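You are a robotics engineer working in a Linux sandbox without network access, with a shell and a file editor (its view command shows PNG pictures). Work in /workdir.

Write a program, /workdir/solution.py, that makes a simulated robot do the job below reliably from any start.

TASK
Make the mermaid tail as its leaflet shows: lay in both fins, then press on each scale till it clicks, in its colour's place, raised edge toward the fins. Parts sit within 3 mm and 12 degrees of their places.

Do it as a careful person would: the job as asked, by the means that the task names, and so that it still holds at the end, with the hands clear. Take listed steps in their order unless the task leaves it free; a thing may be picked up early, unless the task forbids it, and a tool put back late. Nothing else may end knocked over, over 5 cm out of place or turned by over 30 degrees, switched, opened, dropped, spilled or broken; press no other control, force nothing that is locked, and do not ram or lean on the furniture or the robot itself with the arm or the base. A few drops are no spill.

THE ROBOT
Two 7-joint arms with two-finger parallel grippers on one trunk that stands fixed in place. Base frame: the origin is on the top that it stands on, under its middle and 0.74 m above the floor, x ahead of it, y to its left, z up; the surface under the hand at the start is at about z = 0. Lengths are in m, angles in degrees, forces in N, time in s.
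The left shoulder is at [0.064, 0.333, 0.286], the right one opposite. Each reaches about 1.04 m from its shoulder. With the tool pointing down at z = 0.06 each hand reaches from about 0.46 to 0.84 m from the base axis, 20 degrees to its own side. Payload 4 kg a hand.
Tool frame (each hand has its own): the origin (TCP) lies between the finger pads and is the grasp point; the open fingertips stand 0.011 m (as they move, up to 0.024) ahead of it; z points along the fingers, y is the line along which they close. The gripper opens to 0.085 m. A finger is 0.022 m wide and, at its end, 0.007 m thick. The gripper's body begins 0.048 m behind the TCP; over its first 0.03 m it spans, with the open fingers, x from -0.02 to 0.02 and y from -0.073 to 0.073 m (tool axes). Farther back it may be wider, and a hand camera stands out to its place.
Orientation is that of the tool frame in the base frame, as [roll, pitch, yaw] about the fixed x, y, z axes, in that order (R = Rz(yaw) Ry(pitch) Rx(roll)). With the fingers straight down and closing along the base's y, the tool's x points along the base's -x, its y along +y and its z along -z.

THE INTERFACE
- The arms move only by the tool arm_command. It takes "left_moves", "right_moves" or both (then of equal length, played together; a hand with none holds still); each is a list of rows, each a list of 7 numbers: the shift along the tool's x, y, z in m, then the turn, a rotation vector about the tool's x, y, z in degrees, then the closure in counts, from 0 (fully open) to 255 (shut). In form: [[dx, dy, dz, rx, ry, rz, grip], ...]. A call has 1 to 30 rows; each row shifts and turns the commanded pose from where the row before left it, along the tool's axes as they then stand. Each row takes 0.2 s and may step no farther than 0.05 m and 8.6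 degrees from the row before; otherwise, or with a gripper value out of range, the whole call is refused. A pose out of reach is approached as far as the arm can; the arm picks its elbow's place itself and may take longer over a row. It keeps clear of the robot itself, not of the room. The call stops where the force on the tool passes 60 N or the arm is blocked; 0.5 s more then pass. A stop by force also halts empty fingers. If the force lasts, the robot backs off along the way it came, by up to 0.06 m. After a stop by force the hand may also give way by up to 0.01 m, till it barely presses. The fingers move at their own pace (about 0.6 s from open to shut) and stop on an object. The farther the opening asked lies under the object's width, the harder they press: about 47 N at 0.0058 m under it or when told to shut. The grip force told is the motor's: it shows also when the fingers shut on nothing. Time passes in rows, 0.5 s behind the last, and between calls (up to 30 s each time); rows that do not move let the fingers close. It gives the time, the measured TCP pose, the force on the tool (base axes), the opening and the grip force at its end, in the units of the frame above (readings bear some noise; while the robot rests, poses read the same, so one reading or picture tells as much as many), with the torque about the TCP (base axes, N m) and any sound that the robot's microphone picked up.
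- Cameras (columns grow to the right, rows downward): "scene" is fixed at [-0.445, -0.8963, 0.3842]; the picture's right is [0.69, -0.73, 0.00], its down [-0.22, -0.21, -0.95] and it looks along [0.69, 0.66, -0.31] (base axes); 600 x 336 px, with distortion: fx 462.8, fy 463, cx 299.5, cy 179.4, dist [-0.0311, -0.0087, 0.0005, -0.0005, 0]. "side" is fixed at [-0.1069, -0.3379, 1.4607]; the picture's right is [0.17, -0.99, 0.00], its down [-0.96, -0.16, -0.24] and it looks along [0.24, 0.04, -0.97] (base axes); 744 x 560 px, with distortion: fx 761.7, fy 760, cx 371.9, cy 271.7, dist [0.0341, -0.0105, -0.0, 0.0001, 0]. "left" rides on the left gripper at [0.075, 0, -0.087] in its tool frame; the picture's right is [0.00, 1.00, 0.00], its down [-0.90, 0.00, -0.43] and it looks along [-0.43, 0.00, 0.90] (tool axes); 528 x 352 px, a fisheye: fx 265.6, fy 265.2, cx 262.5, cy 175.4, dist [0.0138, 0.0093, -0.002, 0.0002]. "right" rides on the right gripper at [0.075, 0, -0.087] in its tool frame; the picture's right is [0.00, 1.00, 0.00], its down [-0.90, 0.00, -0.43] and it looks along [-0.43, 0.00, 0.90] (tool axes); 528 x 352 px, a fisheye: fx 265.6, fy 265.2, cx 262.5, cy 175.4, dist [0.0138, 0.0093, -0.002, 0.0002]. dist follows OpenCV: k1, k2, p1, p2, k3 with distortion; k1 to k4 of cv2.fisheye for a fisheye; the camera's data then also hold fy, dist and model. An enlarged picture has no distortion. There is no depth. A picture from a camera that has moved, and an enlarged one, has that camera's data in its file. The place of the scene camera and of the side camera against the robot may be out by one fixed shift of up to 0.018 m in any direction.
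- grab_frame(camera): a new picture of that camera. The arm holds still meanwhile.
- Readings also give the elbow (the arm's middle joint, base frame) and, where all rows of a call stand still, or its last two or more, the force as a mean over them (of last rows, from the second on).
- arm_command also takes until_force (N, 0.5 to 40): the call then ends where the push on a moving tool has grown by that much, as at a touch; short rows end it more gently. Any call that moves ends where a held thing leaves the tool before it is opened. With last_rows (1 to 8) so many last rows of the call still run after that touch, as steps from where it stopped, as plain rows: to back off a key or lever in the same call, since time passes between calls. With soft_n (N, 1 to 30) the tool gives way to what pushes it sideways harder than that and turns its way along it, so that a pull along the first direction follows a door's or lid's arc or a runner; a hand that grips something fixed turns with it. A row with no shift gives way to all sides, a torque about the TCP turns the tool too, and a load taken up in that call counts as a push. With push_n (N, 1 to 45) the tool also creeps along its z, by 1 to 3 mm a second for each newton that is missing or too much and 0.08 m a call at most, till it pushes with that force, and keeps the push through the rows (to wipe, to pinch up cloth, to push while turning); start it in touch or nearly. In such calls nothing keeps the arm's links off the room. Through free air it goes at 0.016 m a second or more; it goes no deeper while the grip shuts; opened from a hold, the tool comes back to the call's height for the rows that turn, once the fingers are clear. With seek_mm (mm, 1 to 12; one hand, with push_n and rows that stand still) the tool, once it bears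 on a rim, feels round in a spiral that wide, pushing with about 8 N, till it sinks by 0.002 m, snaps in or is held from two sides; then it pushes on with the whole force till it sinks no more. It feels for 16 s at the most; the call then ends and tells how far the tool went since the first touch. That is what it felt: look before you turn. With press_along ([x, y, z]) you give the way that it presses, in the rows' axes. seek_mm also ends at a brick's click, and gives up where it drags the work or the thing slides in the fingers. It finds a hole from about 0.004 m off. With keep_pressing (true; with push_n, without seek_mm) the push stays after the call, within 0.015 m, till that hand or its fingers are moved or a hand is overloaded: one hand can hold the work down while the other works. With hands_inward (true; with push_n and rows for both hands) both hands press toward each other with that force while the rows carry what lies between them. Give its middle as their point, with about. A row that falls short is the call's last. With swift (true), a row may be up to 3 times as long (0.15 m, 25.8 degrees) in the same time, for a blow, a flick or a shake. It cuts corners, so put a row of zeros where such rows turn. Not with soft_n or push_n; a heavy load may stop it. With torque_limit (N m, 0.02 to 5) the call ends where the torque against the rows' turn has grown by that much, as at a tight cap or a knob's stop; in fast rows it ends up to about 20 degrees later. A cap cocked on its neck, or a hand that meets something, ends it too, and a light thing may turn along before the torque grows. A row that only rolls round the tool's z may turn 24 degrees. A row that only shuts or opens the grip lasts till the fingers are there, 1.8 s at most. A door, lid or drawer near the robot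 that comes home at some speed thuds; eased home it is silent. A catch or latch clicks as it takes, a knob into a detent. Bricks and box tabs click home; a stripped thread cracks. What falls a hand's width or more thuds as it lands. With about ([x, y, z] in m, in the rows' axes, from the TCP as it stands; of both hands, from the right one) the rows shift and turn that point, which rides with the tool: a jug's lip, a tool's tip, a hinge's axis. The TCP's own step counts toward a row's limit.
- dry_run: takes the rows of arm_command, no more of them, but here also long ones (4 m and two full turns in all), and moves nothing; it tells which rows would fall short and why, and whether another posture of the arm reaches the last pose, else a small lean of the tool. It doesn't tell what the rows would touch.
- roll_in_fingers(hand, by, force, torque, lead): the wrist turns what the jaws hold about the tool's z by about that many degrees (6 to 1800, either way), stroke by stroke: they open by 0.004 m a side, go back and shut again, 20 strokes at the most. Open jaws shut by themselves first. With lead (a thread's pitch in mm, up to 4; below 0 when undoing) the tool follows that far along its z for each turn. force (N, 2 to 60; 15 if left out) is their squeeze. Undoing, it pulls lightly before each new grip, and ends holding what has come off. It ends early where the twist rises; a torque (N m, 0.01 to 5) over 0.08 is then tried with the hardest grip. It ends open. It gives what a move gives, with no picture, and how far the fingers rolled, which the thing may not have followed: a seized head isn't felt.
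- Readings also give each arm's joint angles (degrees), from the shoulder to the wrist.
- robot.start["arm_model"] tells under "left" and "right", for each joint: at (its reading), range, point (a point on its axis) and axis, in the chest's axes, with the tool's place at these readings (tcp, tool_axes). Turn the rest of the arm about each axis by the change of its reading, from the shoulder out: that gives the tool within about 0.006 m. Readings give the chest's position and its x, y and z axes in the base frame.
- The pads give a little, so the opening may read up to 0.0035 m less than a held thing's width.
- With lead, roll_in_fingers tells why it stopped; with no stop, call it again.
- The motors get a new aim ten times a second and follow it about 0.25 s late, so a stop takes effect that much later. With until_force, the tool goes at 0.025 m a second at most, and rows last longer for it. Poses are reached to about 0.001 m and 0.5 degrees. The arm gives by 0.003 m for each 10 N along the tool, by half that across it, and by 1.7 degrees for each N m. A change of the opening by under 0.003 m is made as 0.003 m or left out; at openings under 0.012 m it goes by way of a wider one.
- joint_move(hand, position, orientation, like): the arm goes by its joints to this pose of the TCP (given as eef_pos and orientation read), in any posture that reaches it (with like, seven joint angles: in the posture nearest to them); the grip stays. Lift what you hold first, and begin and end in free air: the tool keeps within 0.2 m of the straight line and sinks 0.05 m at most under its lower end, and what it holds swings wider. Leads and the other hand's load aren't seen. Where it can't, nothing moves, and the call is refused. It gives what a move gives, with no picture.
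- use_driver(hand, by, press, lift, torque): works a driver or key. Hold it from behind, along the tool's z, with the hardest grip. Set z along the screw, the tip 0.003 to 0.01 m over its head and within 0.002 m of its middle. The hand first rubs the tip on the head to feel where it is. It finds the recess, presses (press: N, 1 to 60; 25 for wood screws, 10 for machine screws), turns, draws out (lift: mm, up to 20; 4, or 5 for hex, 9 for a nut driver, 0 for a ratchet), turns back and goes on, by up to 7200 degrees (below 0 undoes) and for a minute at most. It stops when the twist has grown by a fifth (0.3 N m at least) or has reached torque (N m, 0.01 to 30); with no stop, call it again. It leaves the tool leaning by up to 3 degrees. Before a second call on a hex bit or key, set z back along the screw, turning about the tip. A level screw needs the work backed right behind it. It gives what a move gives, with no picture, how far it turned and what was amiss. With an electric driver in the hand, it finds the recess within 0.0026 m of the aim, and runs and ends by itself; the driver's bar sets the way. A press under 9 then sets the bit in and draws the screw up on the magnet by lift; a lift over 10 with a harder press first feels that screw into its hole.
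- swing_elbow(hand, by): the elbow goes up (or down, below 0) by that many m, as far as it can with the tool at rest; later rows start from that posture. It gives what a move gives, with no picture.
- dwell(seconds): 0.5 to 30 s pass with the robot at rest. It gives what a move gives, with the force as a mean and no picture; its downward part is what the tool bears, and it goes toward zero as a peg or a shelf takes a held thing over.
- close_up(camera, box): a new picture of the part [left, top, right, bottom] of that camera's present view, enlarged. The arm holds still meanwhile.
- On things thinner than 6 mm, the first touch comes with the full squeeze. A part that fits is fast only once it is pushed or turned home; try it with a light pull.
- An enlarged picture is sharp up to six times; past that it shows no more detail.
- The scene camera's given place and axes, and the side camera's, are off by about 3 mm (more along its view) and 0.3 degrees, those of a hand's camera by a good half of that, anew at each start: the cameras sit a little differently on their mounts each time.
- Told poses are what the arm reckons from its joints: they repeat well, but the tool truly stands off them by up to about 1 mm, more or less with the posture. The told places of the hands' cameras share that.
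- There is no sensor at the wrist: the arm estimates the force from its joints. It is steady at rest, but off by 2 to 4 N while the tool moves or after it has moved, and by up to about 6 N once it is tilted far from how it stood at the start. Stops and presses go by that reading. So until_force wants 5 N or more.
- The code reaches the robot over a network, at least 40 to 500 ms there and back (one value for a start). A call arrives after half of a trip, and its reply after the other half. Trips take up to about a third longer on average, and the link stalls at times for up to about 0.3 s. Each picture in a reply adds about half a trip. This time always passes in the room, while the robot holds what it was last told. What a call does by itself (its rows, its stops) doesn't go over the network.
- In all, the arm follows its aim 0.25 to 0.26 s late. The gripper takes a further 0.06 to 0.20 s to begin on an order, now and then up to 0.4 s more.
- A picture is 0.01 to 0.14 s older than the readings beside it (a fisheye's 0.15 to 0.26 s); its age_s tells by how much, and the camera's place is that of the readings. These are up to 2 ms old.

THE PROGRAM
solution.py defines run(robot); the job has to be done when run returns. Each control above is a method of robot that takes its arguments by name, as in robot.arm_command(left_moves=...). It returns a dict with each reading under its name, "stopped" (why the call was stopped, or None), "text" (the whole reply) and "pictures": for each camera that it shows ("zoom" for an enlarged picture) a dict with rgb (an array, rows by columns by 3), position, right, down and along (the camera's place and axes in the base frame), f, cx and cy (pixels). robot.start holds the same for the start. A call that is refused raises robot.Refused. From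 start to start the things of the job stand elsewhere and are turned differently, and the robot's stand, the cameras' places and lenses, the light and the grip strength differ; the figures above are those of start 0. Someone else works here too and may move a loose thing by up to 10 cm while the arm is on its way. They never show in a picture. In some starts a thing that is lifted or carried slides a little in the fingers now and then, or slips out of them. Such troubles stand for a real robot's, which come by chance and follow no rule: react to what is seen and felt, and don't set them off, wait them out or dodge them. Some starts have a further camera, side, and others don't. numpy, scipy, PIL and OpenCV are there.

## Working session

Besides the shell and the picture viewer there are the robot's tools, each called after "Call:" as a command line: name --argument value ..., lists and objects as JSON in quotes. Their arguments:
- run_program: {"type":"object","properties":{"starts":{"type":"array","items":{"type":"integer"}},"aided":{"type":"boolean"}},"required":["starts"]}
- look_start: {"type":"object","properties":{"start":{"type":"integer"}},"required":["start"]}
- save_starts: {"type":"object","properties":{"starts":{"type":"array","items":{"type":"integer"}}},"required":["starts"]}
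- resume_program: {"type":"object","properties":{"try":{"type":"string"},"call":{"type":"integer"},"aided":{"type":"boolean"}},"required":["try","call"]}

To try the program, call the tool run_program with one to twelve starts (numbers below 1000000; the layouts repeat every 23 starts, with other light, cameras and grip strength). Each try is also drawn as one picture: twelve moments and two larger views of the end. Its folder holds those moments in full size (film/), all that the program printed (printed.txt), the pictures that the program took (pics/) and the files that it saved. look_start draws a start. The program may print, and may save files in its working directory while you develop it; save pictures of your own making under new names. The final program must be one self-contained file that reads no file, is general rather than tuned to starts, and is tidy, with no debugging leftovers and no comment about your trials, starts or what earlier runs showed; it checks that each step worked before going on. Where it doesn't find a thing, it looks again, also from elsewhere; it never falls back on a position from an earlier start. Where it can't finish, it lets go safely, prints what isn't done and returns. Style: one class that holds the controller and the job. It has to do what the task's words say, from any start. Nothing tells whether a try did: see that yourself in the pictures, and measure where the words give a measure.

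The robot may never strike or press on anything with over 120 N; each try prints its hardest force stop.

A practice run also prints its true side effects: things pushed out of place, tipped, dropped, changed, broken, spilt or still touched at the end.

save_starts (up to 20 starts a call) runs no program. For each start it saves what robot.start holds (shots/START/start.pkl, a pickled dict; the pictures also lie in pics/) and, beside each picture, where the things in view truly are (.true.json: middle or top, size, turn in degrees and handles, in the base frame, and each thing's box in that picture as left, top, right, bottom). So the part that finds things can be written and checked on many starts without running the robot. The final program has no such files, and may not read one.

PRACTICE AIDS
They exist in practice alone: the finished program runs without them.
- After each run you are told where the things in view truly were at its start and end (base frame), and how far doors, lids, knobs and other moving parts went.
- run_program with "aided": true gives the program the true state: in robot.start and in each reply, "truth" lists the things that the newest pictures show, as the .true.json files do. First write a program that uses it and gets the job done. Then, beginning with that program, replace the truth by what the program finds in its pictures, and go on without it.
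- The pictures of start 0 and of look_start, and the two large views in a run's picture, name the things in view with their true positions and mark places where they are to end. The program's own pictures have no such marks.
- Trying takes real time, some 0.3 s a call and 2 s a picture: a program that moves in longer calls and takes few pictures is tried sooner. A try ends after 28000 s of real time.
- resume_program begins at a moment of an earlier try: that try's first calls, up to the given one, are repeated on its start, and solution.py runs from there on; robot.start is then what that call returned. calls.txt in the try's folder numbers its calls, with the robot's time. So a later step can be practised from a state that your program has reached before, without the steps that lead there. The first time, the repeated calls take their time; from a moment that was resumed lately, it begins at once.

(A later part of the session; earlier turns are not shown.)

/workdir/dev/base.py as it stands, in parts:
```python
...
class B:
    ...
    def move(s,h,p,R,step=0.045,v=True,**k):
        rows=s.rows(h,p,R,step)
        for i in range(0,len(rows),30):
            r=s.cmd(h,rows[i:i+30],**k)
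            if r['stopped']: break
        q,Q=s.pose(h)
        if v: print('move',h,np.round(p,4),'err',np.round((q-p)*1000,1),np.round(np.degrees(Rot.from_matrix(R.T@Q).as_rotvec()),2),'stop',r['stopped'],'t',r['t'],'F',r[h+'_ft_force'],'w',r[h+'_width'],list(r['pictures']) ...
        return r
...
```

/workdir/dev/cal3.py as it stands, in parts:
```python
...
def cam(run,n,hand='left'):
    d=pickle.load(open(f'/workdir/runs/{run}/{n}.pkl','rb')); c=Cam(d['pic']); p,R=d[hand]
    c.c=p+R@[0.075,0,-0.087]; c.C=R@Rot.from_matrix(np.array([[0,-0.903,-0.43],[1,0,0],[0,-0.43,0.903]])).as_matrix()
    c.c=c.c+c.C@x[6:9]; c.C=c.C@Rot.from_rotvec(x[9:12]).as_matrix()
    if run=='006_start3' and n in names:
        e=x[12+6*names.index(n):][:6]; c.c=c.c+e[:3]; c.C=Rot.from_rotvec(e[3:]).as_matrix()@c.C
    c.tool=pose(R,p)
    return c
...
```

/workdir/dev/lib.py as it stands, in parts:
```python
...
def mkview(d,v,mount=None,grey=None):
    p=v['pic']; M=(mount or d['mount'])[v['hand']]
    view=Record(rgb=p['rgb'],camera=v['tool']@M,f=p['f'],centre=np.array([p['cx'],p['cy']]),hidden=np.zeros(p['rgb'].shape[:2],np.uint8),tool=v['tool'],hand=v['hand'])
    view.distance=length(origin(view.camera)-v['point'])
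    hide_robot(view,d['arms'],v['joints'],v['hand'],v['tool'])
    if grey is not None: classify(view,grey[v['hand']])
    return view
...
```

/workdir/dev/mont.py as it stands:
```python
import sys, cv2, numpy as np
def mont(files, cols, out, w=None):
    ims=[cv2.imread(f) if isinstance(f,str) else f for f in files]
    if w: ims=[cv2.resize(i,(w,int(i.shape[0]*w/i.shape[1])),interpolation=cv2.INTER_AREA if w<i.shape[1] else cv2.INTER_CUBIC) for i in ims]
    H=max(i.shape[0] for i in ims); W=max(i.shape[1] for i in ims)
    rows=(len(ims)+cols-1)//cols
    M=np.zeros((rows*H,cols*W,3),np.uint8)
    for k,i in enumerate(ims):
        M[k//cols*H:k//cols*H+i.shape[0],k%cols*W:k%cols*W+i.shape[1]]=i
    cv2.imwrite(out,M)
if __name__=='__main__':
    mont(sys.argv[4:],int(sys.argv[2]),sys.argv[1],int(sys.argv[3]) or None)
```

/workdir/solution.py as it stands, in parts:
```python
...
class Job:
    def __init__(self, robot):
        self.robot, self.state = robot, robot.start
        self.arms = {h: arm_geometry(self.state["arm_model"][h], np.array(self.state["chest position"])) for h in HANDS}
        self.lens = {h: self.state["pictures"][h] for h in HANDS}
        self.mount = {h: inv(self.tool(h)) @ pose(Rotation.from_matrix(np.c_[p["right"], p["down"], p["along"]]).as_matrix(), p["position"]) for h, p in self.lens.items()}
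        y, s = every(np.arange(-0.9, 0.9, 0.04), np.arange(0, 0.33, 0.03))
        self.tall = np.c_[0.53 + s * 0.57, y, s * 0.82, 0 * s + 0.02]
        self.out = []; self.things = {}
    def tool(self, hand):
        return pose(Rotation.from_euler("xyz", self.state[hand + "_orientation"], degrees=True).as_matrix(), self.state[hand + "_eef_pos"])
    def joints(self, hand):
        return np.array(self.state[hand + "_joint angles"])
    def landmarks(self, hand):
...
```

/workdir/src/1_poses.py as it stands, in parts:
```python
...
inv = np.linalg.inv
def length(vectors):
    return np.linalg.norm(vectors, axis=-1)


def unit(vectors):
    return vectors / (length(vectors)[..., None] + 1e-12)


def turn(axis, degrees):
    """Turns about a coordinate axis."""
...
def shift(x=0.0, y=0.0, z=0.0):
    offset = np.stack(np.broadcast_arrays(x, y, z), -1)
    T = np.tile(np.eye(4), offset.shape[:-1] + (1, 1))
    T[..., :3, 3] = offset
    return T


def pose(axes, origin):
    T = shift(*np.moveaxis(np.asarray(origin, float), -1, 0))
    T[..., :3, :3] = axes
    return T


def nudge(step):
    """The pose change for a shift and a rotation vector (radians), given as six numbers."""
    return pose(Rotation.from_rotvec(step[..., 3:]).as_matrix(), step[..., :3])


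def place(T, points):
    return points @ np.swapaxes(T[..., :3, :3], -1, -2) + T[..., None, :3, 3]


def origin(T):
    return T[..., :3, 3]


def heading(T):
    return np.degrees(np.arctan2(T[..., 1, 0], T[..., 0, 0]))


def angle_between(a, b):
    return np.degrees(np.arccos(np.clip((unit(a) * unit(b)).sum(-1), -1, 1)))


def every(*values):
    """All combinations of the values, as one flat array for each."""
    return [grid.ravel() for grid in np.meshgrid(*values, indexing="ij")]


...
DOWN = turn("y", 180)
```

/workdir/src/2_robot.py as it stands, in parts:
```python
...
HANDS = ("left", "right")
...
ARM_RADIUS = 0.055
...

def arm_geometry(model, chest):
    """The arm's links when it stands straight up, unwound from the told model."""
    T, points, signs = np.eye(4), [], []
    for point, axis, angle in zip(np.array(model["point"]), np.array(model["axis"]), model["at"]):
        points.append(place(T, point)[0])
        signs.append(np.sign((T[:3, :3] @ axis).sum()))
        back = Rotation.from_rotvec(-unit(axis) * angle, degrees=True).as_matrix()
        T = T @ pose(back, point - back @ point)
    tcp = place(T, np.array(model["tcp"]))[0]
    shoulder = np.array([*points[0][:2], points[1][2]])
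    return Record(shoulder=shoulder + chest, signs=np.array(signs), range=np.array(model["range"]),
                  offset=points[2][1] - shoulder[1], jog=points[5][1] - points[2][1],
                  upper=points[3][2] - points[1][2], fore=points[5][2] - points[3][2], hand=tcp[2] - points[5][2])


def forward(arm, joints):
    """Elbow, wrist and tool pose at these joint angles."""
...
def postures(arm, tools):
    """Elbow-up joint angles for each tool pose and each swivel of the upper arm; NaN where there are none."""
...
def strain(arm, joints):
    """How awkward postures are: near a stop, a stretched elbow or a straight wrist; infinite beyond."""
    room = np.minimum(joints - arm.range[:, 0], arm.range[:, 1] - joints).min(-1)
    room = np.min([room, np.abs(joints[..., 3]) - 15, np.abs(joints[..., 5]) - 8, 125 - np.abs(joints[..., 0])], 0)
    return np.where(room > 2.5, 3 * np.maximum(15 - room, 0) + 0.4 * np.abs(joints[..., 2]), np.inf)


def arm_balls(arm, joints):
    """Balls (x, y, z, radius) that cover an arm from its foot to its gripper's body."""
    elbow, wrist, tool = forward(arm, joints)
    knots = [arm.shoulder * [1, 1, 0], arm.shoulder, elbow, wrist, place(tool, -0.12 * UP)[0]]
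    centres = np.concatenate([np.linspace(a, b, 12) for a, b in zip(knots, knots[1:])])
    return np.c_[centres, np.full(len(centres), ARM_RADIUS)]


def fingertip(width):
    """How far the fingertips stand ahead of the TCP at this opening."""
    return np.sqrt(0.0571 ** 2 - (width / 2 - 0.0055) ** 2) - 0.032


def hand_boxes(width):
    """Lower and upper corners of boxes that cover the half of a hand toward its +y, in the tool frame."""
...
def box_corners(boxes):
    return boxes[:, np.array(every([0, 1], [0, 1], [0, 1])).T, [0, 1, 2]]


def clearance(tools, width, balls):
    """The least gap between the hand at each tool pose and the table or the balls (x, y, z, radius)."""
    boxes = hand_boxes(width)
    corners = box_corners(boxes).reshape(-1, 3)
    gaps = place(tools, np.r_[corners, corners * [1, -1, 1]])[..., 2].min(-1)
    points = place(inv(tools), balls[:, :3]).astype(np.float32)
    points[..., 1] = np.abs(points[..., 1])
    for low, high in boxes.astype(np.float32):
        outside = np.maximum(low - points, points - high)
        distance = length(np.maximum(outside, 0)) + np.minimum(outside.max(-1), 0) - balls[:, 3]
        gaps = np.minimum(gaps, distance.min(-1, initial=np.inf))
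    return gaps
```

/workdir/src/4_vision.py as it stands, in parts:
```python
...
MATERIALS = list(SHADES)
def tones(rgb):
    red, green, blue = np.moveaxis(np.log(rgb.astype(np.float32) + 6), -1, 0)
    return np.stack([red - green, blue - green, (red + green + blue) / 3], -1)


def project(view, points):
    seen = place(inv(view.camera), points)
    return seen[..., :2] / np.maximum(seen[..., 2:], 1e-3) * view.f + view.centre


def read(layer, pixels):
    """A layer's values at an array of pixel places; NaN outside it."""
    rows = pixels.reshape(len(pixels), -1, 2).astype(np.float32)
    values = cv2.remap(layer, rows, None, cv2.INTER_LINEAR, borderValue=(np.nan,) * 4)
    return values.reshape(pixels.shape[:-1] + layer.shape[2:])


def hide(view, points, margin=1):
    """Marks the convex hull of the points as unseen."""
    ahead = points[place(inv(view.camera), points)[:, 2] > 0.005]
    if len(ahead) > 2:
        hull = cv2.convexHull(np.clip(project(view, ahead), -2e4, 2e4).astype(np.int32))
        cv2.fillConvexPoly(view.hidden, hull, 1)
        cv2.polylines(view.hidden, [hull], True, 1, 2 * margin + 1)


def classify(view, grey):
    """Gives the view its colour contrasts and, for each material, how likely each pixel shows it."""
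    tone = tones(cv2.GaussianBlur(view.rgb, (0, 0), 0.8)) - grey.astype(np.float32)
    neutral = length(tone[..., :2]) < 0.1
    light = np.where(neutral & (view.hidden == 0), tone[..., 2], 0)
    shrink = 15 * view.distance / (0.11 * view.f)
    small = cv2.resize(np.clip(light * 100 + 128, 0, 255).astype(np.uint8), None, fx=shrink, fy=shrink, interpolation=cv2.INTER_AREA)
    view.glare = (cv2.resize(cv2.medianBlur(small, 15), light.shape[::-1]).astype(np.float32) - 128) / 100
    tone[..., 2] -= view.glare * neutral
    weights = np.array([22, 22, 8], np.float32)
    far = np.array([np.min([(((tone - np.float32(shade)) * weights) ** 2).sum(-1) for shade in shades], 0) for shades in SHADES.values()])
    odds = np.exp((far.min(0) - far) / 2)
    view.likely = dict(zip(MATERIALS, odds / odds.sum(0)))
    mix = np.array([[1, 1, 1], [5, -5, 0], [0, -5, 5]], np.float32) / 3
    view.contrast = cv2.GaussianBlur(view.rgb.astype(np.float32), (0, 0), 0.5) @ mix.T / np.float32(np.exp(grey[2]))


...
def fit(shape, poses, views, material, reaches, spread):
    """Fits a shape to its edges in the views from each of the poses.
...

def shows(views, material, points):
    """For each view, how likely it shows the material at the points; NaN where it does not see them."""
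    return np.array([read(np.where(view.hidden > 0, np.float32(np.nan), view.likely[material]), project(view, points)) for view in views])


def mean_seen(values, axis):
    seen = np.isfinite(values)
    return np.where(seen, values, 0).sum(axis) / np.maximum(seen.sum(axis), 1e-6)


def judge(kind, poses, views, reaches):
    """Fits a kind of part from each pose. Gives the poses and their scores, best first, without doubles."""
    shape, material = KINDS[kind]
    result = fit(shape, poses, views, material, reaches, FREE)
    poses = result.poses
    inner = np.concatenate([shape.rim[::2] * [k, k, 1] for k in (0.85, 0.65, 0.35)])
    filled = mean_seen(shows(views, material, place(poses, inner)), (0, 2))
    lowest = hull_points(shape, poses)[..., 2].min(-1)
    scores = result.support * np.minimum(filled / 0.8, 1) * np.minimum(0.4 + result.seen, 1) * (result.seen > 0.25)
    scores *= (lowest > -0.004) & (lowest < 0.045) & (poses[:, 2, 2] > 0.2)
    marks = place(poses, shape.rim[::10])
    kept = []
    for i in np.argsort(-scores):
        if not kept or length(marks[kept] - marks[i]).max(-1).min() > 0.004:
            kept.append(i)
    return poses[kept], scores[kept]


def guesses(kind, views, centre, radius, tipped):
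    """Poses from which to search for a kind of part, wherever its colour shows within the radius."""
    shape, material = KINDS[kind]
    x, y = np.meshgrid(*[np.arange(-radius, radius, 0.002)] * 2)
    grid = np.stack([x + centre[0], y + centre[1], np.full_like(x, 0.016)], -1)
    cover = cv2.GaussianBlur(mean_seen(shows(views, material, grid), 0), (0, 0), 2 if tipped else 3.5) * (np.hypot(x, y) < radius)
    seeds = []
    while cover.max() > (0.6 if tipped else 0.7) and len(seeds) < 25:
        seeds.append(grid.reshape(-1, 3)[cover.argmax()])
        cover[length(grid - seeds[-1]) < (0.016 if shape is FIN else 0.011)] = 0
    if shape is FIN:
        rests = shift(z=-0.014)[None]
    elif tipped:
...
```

View /workdir/dev/m.png

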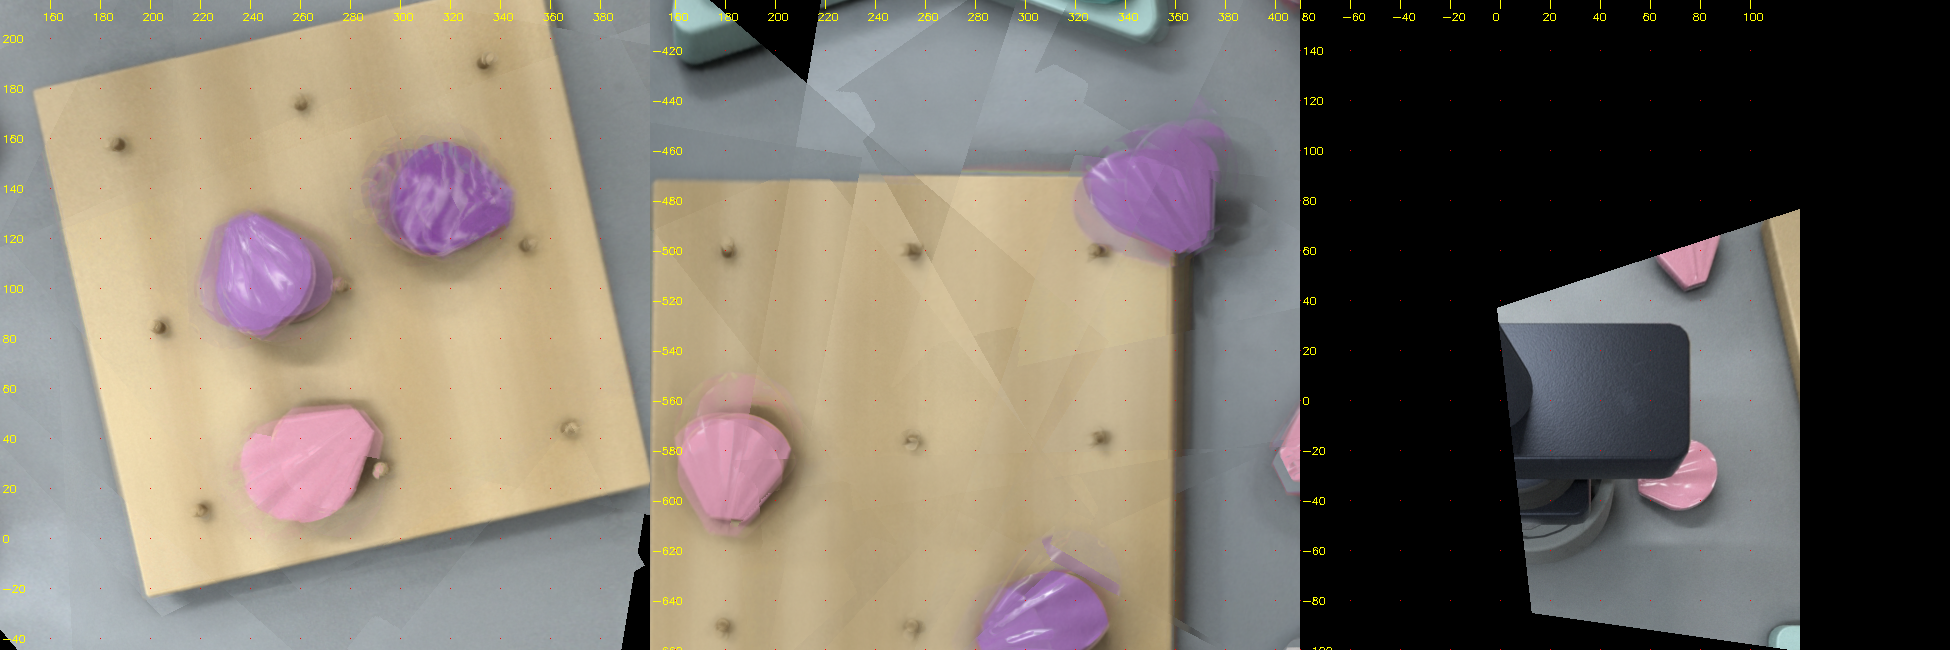

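```bash
cd /workdir; cat > dev/t8.py <<'E'
from lib import *
from cal3 import grid
d=pickle.load(open('/workdir/runs/014_start1/data.pkl','rb')); mount=pickle.load(open('/workdir/runs/014_start1/mount.pkl','rb'))
def wire(view,im,lo,hi,T=np.eye(4),col=(0,255,0)):
    c=box_corners(np.array([[lo,hi]]))[0]; uv=project(view,place(T,c))
    for i in range(8):
        for k in (1,2,4):
            if not i&k: cv2.line(im,tuple(np.clip(uv[i],-3e3,3e3).astype(int)),tuple(np.clip(uv[i|k],-3e3,3e3).astype(int)),col,1)
ims=[]
for i in (12,13,25,6):
    v=mkview(d,d['views'][i],mount); im=v.rgb[:,:,::-1].copy(); print(origin(v.camera))
    wire(v,im,[-0.06,-0.028,0.085],[0.078,0.028,0.11]); wire(v,im,[-0.04,-0.04,0],[0.04,0.04,0.04],col=(0,255,255))
    if i==6: im=cv2.resize(im[100:300,328:528],(528,528),interpolation=cv2.INTER_CUBIC)
    if i==25: im=cv2.resize(im[:200,:200],(528,528),interpolation=cv2.INTER_CUBIC)
    ims.append(im)
# leaflet corners
def tri(obs):
    A=0;b=0
    for i,uv in obs:
        v=mkview(d,d['views'][i],mount); r=v.camera[:3,:3]@unit(np.r_[(np.array(uv)-v.centre)/v.f,1]); Pm=np.eye(3)-np.outer(r,r); A=A+Pm; b=b+Pm@origin(v.camera)
    return np.linalg.solve(A,b)
k=528/420
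print('bottom right',tri([(0,(219*k,122*k)),(1,((614-420)*k,160*k)),(6,((1008-840)*k,(468-420)*k))])*1000)
print('bottom left',tri([(0,(177*k,203*k)),(7,((1432-1260)*k,(638-420)*k)),(6,((1015-840)*k,(566-420)*k))])*1000)
print('top left',tri([(0,(37*k,148*k)),(7,((1302-1260)*k,(691-420)*k))])*1000)
print('top right',tri([(1,((511-420)*k,43*k)),(2,((866-840)*k,254*k))])*1000)
mont(ims,4,'/workdir/dev/m.png',440)
E
cd dev; python3 t8.py
```

```text
[0.18 0.06 0.24]
[ 0.04 -0.09  0.24]
[ 0.31 -0.35  0.24]
[0.33 0.22 0.43]
bottom right [ 497.74 -477.45   -0.76]
bottom left [480.55 -58.17   1.9 ]
top left [645.12 -54.65 256.76]
top right [ 643.76 -475.01  260.74]
```

View /workdir/dev/m.png

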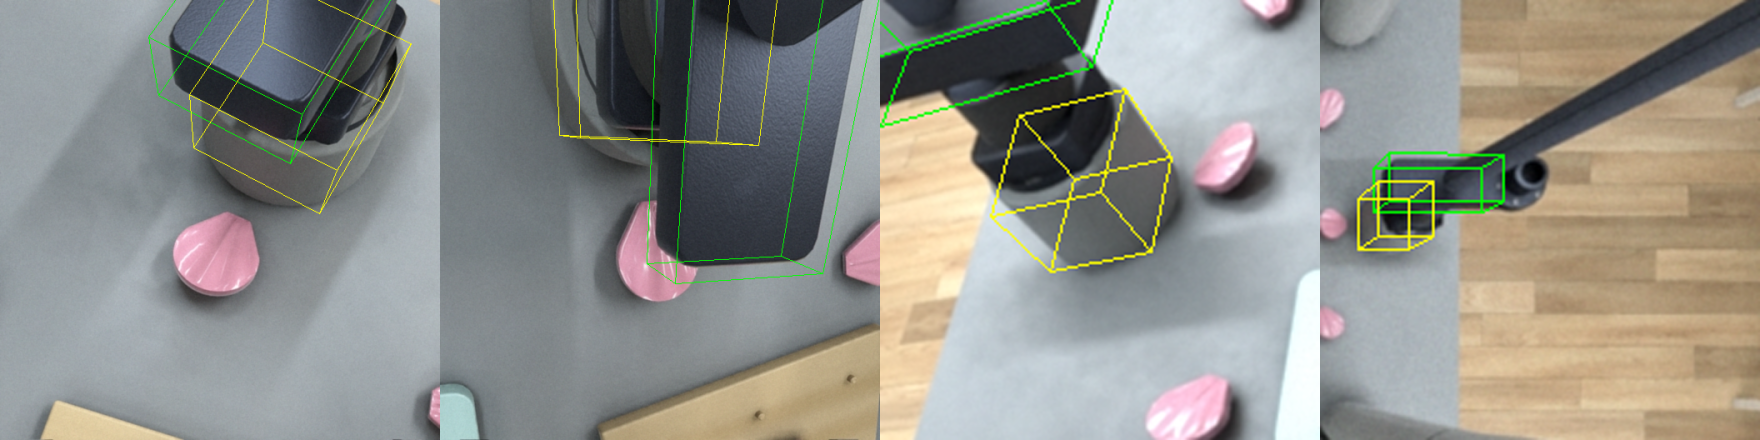

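```bash
cd /workdir; python3 - <<'E'
s=open('src/2_robot.py').read()
a=s.index('POLE = '); b=s.index('def arm_geometry')
s=s[:a]+'''TRAVEL_HEIGHT = 0.11
# The camera pole between the arms, as balls (x, y, z, radius): foot, neck, shaft and bracket.
POLE = np.r_[[[0, 0, 0, 0.053], [0, 0, 0.02, 0.053], [0, 0, 0.06, 0.04]],
             np.linspace([-0.015, 0, 0.13, 0.03], [-0.07, 0, 0.4, 0.03], 8),
             np.c_[tuple(every(np.linspace(-0.04, 0.062, 7), [-0.015, 0.015], [0.1], [0.019]))]]


'''+s[b:]
s=s.replace('''    return np.where(room > 2.5, 3 * np.maximum(15 - room, 0) + 0.4 * np.abs(joints[..., 2]), np.inf)
''','''    return np.where(room > 2.5, 3 * np.maximum(15 - room, 0) + 0.4 * np.abs(joints[..., 2]), np.inf)


def backed_off(tools):
    """The tool poses drawn back along the fingers up to the height for travel."""
    rise = np.maximum(TRAVEL_HEIGHT - tools[..., 2, 3], 0.04)
    return tools @ shift(z=-rise / np.maximum(-tools[..., 2, 2], 0.3))


def approaches(arm, tools):
    """For each tool pose, the cost of coming down to it and the joint angles to begin from."""
    low, high = postures(arm, tools), postures(arm, backed_off(tools))
    slant = angle_between(tools[:, :3, 2], -UP)[:, None]
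    cost = (strain(arm, low) + strain(arm, high)) / 2 + np.maximum(slant - 20, 0)
    cost = np.where((np.abs(low - high).max(-1) < 60) & (slant < 62), cost, np.inf)
    return cost.min(1), high[np.arange(len(tools)), cost.argmin(1)]
''')
s=s.replace('''    gaps = place(tools, np.r_[corners, corners * [1, -1, 1]])[..., 2].min(-1)
''','''    gaps = place(tools, np.r_[corners, corners * [1, -1, 1]])[..., 2].min(-1) + GRAZE
''').replace('TRAVEL_HEIGHT = 0.11\n','TRAVEL_HEIGHT = 0.11\nGRAZE = 0.0015  # the fingers may come this much nearer to a flat top than to anything else\n')
s=s.replace('''    centres = np.concatenate([np.linspace(a, b, 12) for a, b in zip(knots, knots[1:])])
    return np.c_[centres, np.full(len(centres), ARM_RADIUS)]
''','''    return balls(np.concatenate([np.linspace(a, b, 12) for a, b in zip(knots, knots[1:])]), ARM_RADIUS)
''').replace('def clearance(tools, width, balls):','def clearance(tools, width, obstacles):').replace('or the balls (x, y, z, radius).','or the balls.').replace('balls[:, :3]','obstacles[:, :3]').replace('balls[:, 3]','obstacles[:, 3]').replace('Balls (x, y, z, radius) that cover','Balls that cover')
open('src/2_robot.py','w').write(s)
s=open('src/1_poses.py').read()
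s=s.replace('''UP = np''','''def level(points, z):
    return np.c_[points[:, :2], np.full(len(points), z)]


def balls(centres, radius=0.0):
    """Obstacles are rows of x, y, z and radius."""
    return np.c_[centres, np.full(len(centres), radius)]


def placed_balls(T, obstacles):
    return np.c_[place(T, obstacles[:, :3]), obstacles[:, 3]]


def apart(a, b):
    """The level distance between points."""
    return length(a[..., :2] - b[..., :2])


UP = np''')
open('src/1_poses.py','w').write(s)
E
cat > src/3_parts.py <<'E'
# ------------------------------------------------------------------------------------ The things

# The leaflet's rows of scales, from the fins on.
PATTERN = [["purple"],
           ["white", "white"],
           ["white", "pink", "white"],
           ["purple", "pink", "pink", "purple"],
           ["pink", "white", "pink"],
           ["purple", "pink", "pink", "purple"]]


def slab(outline, top, bottom, spacing, straight=0.0):
    """A flat shape: evenly spaced points on the top edge of an anticlockwise outline, their tangents, and its top.

    Sides shorter than `straight` only stand for rounded corners and get no points.
    """
    sides = np.roll(outline, -1, 0) - outline
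    ends = np.cumsum(length(sides))
    along = np.arange(spacing / 2, ends[-1], spacing)
    i = np.searchsorted(ends, along)
    rim = outline[i] + sides[i] - unit(sides[i]) * (ends[i] - along)[:, None]
    keep = length(sides[i]) > straight
    grid = np.c_[tuple(every(*map(np.arange, outline.min(0), outline.max(0), [spacing] * 2)))]
    inside = [cv2.pointPolygonTest(outline.astype(np.float32), tuple(point), True) > spacing / 3 for point in grid]
    return Record(outline=outline, top=top, bottom=bottom, rim=level(rim[keep], top), face=level(grid[inside], top),
                  tangents=level(unit(sides[i[keep]]), 0), edge=level(rim, top))


def hull_points(shape, T):
    return place(T, np.r_[level(shape.outline, shape.top), level(shape.outline, shape.bottom)])


def rectangle(x0, x1, y0, y1):
    return np.array([[x0, y0], [x1, y0], [x1, y1], [x0, y1]])


def grasp_set(grips, height, bites):
    """Tool poses in a part's frame that pinch its rim, leaning by various angles about the closing line.

    A grip is the closing direction, the middle's x, the width, a cost, and whether it serves to put the part in.
    A leaning finger takes the rim with its lower corner.
    """
    i, flip, lean, bite = every(range(len(grips)), [0, 180], [0, -8, 8, -16, 16, -26, 26, -36, 36, -46, 46, -56, 56], bites)
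    closing, x, width, cost, direct = np.array(grips, float)[i].T
    corner = np.sign(lean) * np.minimum(np.abs(lean) * 0.0003, 0.0095 - bite)
    tools = (shift(x, 0, height) @ turn("z", closing + flip - 90) @ DOWN @ turn("y", lean)
             @ shift(corner, 0, bite - fingertip(width)))
    return Record(tools=tools, width=width, direct=(direct > 0) & (np.abs(lean) < 40),
                  cost=cost + 1.5 * np.abs(lean) + 8000 * (max(bites) - bite))


def scale_shape():
    """A scale's plate, with x toward its round, raised edge; the hub stands under it."""
    arc = np.radians(np.linspace(-115, 115, 60))
    disc = np.c_[0.003 + 0.022 * np.cos(arc), 0.022 * np.sin(arc)]
    shape = slab(np.r_[disc, [[-0.02495, 0.0069], [-0.02495, -0.0069]]], 0.0025, -0.0025, 0.0037)
    shape.rest = shift(-0.001, 0, 0.0111) @ turn("y", -14)
    hub = place(inv(shape.rest), level(disc[::6] * 0.25, 0))
    shape.solid = balls(np.r_[shape.face + 0.001 * UP, shape.edge, shape.edge - 0.005 * UP, hub])
    sideways = [(closing, 0.003, 0.0435, 30 + abs(closing - 90), False) for closing in range(60, 121, 15)]
    shape.grasps = grasp_set([(0, 0, 0.05, 0, True)] + sideways, 0, [0.002, 0.0035, 0.005])
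    return shape


def fin_shape():
    """A fin, with x toward its pointed end."""
    arc = np.radians(np.arange(0, 360, 3))
    shape = slab(np.c_[0.0497 * np.cos(arc), 0.023 * np.sin(arc) * (1 - 0.24 * np.cos(arc))], 0.008, 0, 0.0043)
    shape.rest = np.eye(4)
    shape.solid = balls(np.r_[shape.face + 0.002 * UP, shape.edge])
    grips = [(90, -0.01, 0.047, 0, True), (90, -0.02, 0.046, 40, True), (90, 0.002, 0.046, 40, True)]
    shape.grasps = grasp_set(grips, 0.006, [0.002])
    return shape


def form_shape():
    """The form, with x toward the fins, and the places on it in the order in which they are filled."""
    half = np.array([[-162, 89], [-160, 95.5], [-153, 98.5], [-63, 100.2], [-50, 98], [-38, 92], [53, 34], [82, 79],
                     [89.5, 87], [101, 90.8], [149, 97.2], [157, 94.5], [157.8, 86], [128.8, 0]]) / 1000
    shape = slab(np.r_[half, half[-2::-1] * [1, -1]][::-1], 0.014, 0, 0.004, straight=0.02)
    shape.places = [Record(name=f"fin {n}", kind="fin", foot=shift(0.1051, 0.05 * side, shape.top) @ turn("z", 42 * side))
                    for n, side in ((1, 1), (2, -1))]
    for row, colours in enumerate(PATTERN):
        for n, colour in enumerate(colours):
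            foot = shift(0.04 - 0.034 * row, (n - (len(colours) - 1) / 2) * 0.047, shape.top)
            shape.places.append(Record(name=f"{colour} scale {n + 1} of row {row + 1}", kind=colour, foot=foot))
    rings = [place(spot.foot, level(FIN.edge * 1.06, 0.003)) for spot in shape.places[:2]]
    pegs = np.array([origin(spot.foot) + 0.003 * UP for spot in shape.places[2:]])
    shape.solid = np.r_[balls(np.concatenate([shape.face, shape.edge] + rings), -GRAZE), balls(pegs, 0.003)]
    return shape


def board_shape():
    shape = slab(rectangle(-0.104, 0.104, -0.104, 0.104), 0.012, 0, 0.004)
    pins = np.c_[tuple(every([-0.075, 0, 0.075], [-0.075, 0, 0.075], [0.0145]))]
    shape.solid = np.r_[balls(shape.face, -GRAZE), balls(shape.edge, -GRAZE / 2), balls(pins, 0.003)]
    return shape


def leaflet_shape():
    """The leaning leaflet, from the middle of its lower edge, with x toward its back and the wall behind it."""
    face = place(turn("y", -60), level(np.c_[tuple(every(np.linspace(0, 0.3, 26), np.linspace(-0.21, 0.21, 36)))], 0))
    wall = np.c_[tuple(every([0.25], np.arange(-1, 1, 0.05), np.arange(0, 0.6, 0.05)))]
    foot = np.c_[tuple(every(np.arange(0, 0.17, 0.015), [-0.21, 0.21], [0]))]
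    return Record(solid=np.r_[balls(np.r_[face, foot], 0.006), balls(wall, 0.04)], hull=np.r_[face, foot])


SCALE, FIN = scale_shape(), fin_shape()
FORM, BOARD, LEAFLET = form_shape(), board_shape(), leaflet_shape()
SHAPES = {"fin": FIN, "pink": SCALE, "purple": SCALE, "white": SCALE}
COLOURS = {"fin": "pink", "pink": "pink", "purple": "purple", "white": "white"}


def foot_of(part):
    """The pose of a part's underside, which is level when it stands as it should."""
    return part.pose @ inv(SHAPES[part.kind].rest)


def solid_of(part):
    return placed_balls(part.pose, SHAPES[part.kind].solid)


def covers(upper, lower):
    """Whether the one part would be caught if the other were lifted straight up."""
    if apart(origin(upper.pose), origin(lower.pose)) > 0.1 or upper is lower:
        return False
    a, b = solid_of(upper)[:, None], solid_of(lower)[None]
    near = apart(a, b) < 0.0025
    return near.sum() > 2 and (a[..., 2] - b[..., 2])[near].mean() > 0

E
python3 - <<'E'
s=open('/workdir/src/4_vision.py').read()
s=s[:s.index('FREE = ')]
s=s.replace('''def hide(view, points, margin=1):
    """Marks the convex hull of the points as unseen."""
    ahead = points[place(inv(view.camera), points)[:, 2] > 0.005]
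    if len(ahead) > 2:
        hull = cv2.convexHull(np.clip(project(view, ahead), -2e4, 2e4).astype(np.int32))
        cv2.fillConvexPoly(view.hidden, hull, 1)
        cv2.polylines(view.hidden, [hull], True, 1, 2 * margin + 1)
''','''def paint(view, layer, points, value, margin):
    """Fills the convex hull of the points in a layer of the view, with a margin in pixels."""
    ahead = points[place(inv(view.camera), points)[:, 2] > 0.005]
    if len(ahead) > 2:
        hull = cv2.convexHull(np.clip(project(view, ahead), -2e4, 2e4).astype(np.int32))
        cv2.fillConvexPoly(layer, hull, value)
        cv2.polylines(layer, [hull], True, value, 2 * margin + 1)


def hide(view, points, margin=2):
    paint(view, view.hidden, points, 1, margin)
''').replace("view.glare","glare")
s+='''
def shows(views, material, points):
    """For each view, how likely it shows the material at the points; NaN where it does not see them."""
    return np.array([read(np.where(view.hidden > 0, np.float32(np.nan), view.likely[material]), project(view, points))
                     for view in views])


def mean_seen(values, axis, weights=1.0):
    weights = np.isfinite(values) * weights
    return (np.nan_to_num(values) * weights).sum(axis) / np.maximum(weights.sum(axis), 1e-9)


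def inner_points(shape):
    return np.concatenate([shape.rim[::2] * [k, k, 1] for k in (0.85, 0.65, 0.35)])


def judge(kind, poses, views, reaches, spread=(0.02,) * 3 + (0.6,) * 3):
    """Fits a kind of part from each pose. Gives the poses and their scores, best first, without doubles."""
    shape = SHAPES[kind]
    result = fit(shape, poses, views, COLOURS[kind], reaches, spread)
    poses = result.poses
    filled = mean_seen(shows(views, COLOURS[kind], place(poses, inner_points(shape))), (0, 2))
    scores = result.support * np.minimum(filled / 0.8, 1) * np.minimum(0.4 + result.seen, 1) * (result.seen > 0.25)
    scores *= hull_points(shape, poses)[..., 2].min(-1) > -0.004
    marks = place(poses, shape.rim[::10])
    kept = []
    for i in np.argsort(-scores):
        if not kept or length(marks[kept] - marks[i]).max(-1).min() > 0.004:
            kept.append(i)
    return poses[kept], scores[kept]


def guesses(kind, views, centre, radius, tipped):
    """Poses from which to search for a kind of part, wherever its colour shows within the radius."""
    x, y = np.meshgrid(*[np.arange(-radius - 0.02, radius + 0.02, 0.002)] * 2)
    grid = np.stack([x, y, 0 * x], -1) + centre
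    cover = cv2.GaussianBlur(mean_seen(shows(views, COLOURS[kind], grid), 0), (0, 0), 2 if tipped else 3.5)
    cover[np.hypot(x, y) > radius] = 0
    seeds = []
    while cover.max() > (0.6 if tipped else 0.7) and len(seeds) < 25:
        seeds.append(grid.reshape(-1, 3)[cover.argmax()])
        cover[length(grid - seeds[-1]) < (0.016 if kind == "fin" else 0.011)] = 0
    if kind == "fin":
        rests = shift(z=-0.012)[None]
    elif tipped:
        rests = turn("z", np.arange(0, 360, 72)) @ turn("y", 38) @ turn("z", -np.arange(0, 360, 72))
    else:
        rests = turn("y", -14)[None]
    seed, yaw, rest = every(range(len(seeds)), np.arange(0, 360, 36), range(len(rests)))
    return shift(*np.array(seeds)[seed].T) @ turn("z", yaw) @ rests[rest] if seeds else np.zeros((0, 4, 4))


def find_parts(views, centre, radius, expected, fixed):
    """The fins and scales within the radius, but for the fixed ones.

    The clearest is taken first and hidden, so that it does not count against what lies under it.
    """
    views = [Record(**{**vars(view), "hidden": view.hidden.copy()}) for view in views]
    parts = []
    for tipped in (False, True):
        hopes = {}
        for kind in SHAPES:
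            poses = guesses(kind, views, centre, radius, tipped)
            if len(poses):
                poses = judge(kind, poses, views, [0.009, 0.007, 0.005])[0]
            poses = np.array([*poses[:20 + len(poses) // 5], *(part.pose for part in expected if part.kind == kind)])
            if len(poses):
                hopes[kind] = judge(kind, poses, views, [0.005, 0.004, 0.003, 0.002])[0][:25]
        while hopes:
            judged = {kind: judge(kind, poses, views, [0.002]) for kind, poses in hopes.items()}
            kind = max(judged, key=lambda name: judged[name][1][0])
            T, score = (values[0] for values in judge(kind, judged[kind][0][:1], views, [0.002, 0.0015]))
            if score < (0.6 if tipped else 0.78):
                break
            parts.append(Record(kind=kind, pose=T, score=score))
            for view in views:
                hide(view, hull_points(SHAPES[kind], T))
            hopes = {kind: poses[scores > 0.3] for kind, (poses, scores) in judged.items() if scores[0] > 0.3}
        for view in views:
            for part in fixed:
                hide(view, hull_points(SHAPES[part.kind], part.pose))
    return [part for part in parts if part.pose[2, 2] > 0.2 and part.pose[2, 3] < 0.065
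            and not any(same_place(part, other) for other in fixed)]


def same_place(a, b):
    return a.kind == b.kind and length(origin(a.pose) - origin(b.pose)) < 0.012


CELL = 0.004
CELLS = np.stack(np.meshgrid(np.arange(0, 0.85, CELL), np.arange(-1, 1, CELL), [0.013], indexing="ij"), -1)[:, :, 0]


def from_above(views, material):
    """How likely the material lies at each cell of the table, trusting steep views most."""
    steepness = np.array([unit(origin(view.camera) - CELLS)[..., 2] ** 8 for view in views])
    return mean_seen(shows(views, material, CELLS), 0, steepness)


def match(layer, inside, outside, headings):
    """The level pose at which the layer is most present at the inside points and absent at each outside set."""
    middle = int(max(length(points[:, :2]).max() for points in outside) / CELL) + 2
    best = Record(score=-np.inf)
    for angle in headings:
        kernel = np.zeros((2 * middle + 1,) * 2, np.float32)
        for points, weight in [(inside, 1)] + [(points, -1 / len(outside)) for points in outside]:
            np.add.at(kernel, tuple(np.round(place(turn("z", angle), points)[:, :2] / CELL).astype(int).T + middle),
                      weight / len(points))
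        scores = cv2.filter2D(layer.astype(np.float32), -1, kernel, borderType=cv2.BORDER_CONSTANT)
        if scores.max() > best.score:
            best = Record(score=scores.max(), pose=shift(*CELLS.reshape(-1, 3)[scores.argmax(), :2]) @ turn("z", angle))
    return best


def locate(shape, material, views, layer, headings):
    """The pose of a large flat thing that lies on the table, or None."""
    outward = np.cross(shape.tangents, UP)
    found = match(layer, shape.face[::3], [shape.rim + outward * 0.012], headings)
    if found.score > 0.45:
        result = fit(shape, found.pose[None], views, material, [0.014, 0.008, 0.005, 0.004], [0.02, 0.02, 1e-5, 1e-5, 1e-5, 0.1])
        if result.support[0] > 0.5:
            return result.poses[0]
    return None


def locate_leaflet(views):
    """The leaflet's lower edge: a white band of its length, with the table before it and beside it."""
    def band(xs, ys):
        return level(np.c_[tuple(every(xs, ys))], 0)

    along, beside = np.linspace(-0.2, 0.2, 80), [-0.235, -0.225, -0.215, 0.215, 0.225, 0.235]
    found = match(from_above(views, "white"), band([0.004, 0.008, 0.012], along),
                  [band([-0.004, -0.008], along), band([0.004, 0.008, 0.012], beside)], np.arange(-30, 31))
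    return found.pose @ shift(0.005) if found.score > 0.25 else None


def calibrate(views, form, mount):
    """Refines the camera's mount on the tool and the form's pose, so that all views agree on the form's outline."""
    told = mount
    for reach in (0.008, 0.004, 0.003):
        sightings = []
        for view in views:
            view.camera = view.tool @ mount
            result = fit(FORM, form[None], [view], "teal", [reach] * 2, [0.004] * 3 + [0.01] * 3)
            good = (np.nan_to_num(result.strength[0]) > 0.1) & (np.abs(result.misses[0]) < 0.4 * reach)
            rim, across, T = FORM.rim[good], result.across[0][good], inv(view.camera) @ result.poses[0]
            sightings.append((view.tool, rim, across @ T[:3, :3].T, place(T, rim + across * result.misses[0][good, None])))

        def changed(x):
            return form @ shift(x[0], x[1]) @ turn("z", x[2]), mount @ nudge(x[3:])

        def misses(x):
            new_form, new_mount = changed(x)
            edges = [((place(inv(tool @ new_mount) @ new_form, rim) - seen) * across).sum(-1) / 0.003
                     for tool, rim, across, seen in sightings]
            off = inv(told) @ new_mount
            return np.concatenate(edges + [origin(off) / 0.003, Rotation.from_matrix(off[:3, :3]).as_rotvec() / 0.004])

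        form, mount = changed(least_squares(misses, np.zeros(9), x_scale="jac").x)
    support = np.mean([len(rim) for _, rim, _, _ in sightings]) / len(FORM.rim)
    return (form, mount) if support > 0.5 else None

'''
open('/workdir/src/4_vision.py','w').write(s)
E
cat > src/5_job.py <<'E'
# -------------------------------------------------------------------------------------- The job

OPEN = 0.085
ROOM = 0.01  # how much wider than a part the fingers open
LEAST_GAP = 0.0015
RELAY_COST = 400
STRAY = ("pink", "purple", "white", "other")


class MermaidTail:
    """Drives both arms, keeps track of what lies where, and fills the form's places in turn."""

    def __init__(self, robot):
        self.robot, self.state = robot, robot.start
        chest = np.array(self.state["chest position"])
        self.arms = {hand: arm_geometry(self.state["arm_model"][hand], chest) for hand in HANDS}
        self.lens = {hand: self.state["pictures"][hand] for hand in HANDS}
        self.mount = {}
        for hand, lens in self.lens.items():
            axes = Rotation.from_matrix(np.c_[lens["right"], lens["down"], lens["along"]]).as_matrix()
            self.mount[hand] = inv(self.tool(hand)) @ pose(axes, lens["position"])
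        self.aim = {hand: self.tool(hand) for hand in HANDS}
        self.opening = dict.fromkeys(HANDS, OPEN)
        self.grey, self.parked, self.clicked = {}, set(), False
        self.form, self.boards, self.leaflet = None, [], shift(0.5)
        self.stray = np.zeros(CELLS.shape[:2], int)  # 1 + index into STRAY where something unexplained shows
        self.loose, self.laid, self.mishaps, self.held = [], [], [], None

    # ------------------------------------------------------------------------------ Moving

    def tool(self, hand):
        axes = Rotation.from_euler("xyz", self.state[hand + "_orientation"], degrees=True).as_matrix()
        return pose(axes, self.state[hand + "_eef_pos"])

    def joints(self, hand):
        return np.array(self.state[hand + "_joint angles"])

    def call(self, control, **arguments):
        """Runs a control and listens for a click. Tells whether it ran to its end."""
        self.state = control(**arguments)
        sounds = [line for line in self.state["text"].splitlines() if line.startswith("heard")]
        self.clicked |= any("snap" in line or "click" in line for line in sounds)
        return not self.state["stopped"]

    def move(self, hand, *legs, **options):
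        """Moves straight through the legs, each a pose and a row length. Tells whether it got to the end."""
        closure = round(np.clip((0.0852 - self.opening[hand]) / 0.000334, 0, 255))
        rows = []
        for goal, step in legs:
            change = inv(self.aim[hand]) @ goal
            spin = Rotation.from_matrix(change[:3, :3]).as_rotvec()
            count = int(max(length(origin(change)) / step, np.degrees(length(spin)) / 6)) + 1
            for axes in Rotation.from_rotvec(np.outer(np.arange(count) / count, spin)).as_matrix():
                rows.append(np.r_[origin(change) @ axes / count, np.degrees(spin / count)].tolist() + [closure])
            self.aim[hand] = goal
        for first in range(0, len(rows), 30):
            if not self.call(self.robot.arm_command, **{hand + "_moves": rows[first:first + 30]}, **options):
                self.aim[hand] = self.tool(hand)
                return False
        return True

    def set_opening(self, hand, width):
        if width != self.opening[hand]:
            self.opening[hand] = width
            self.move(hand, (self.aim[hand], 1))

    def back_off(self, hand, lift=0.0):
        """Lifts the hand straight up by so much, then draws it back along the fingers."""
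        start = self.aim[hand]
        return self.move(hand, (shift(z=lift) @ start, 0.005), (backed_off(start), 0.015))

    def landmarks(self, hand):
        """The tall obstacles for a hand."""
        other = HANDS[hand == "left"]
        return np.r_[POLE, placed_balls(self.leaflet, LEAFLET.solid), arm_balls(self.arms[other], self.joints(other)),
                     arm_balls(self.arms[hand], self.joints(hand))[:12]]

    def route(self, hand, goal):
        """Postures that lead to the goal clear of everything, if need be with the arm drawn in; None if there are none."""
        arm, start = self.arms[hand], self.joints(hand)
        drawn_in = postures(arm, shift(arm.shoulder[0] + 0.33, arm.shoulder[1], 0.24) @ DOWN)[0]
        first, last = (np.r_[joints[0], drawn_in[1:6], joints[6]] for joints in (start, goal))
        obstacles = self.landmarks(hand)
        for stops in ([goal], [first, goal], [last, goal], [first, last, goal]):
            path = [np.linspace(a, b, int(np.abs(b - a).max() / 4) + 2) for a, b in zip([start] + stops, stops)]
            tools = forward(arm, np.concatenate(path))[2]
            gaps, heights = clearance(tools, self.opening[hand], obstacles), tools[:, 2, 3]
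            if (gaps.min() > min(0.03 if self.held else 0.02, *(0.8 * gaps[[0, -1]]))
                    and heights.min() > min(TRAVEL_HEIGHT, heights[0]) - 0.012):
                return stops
        return None

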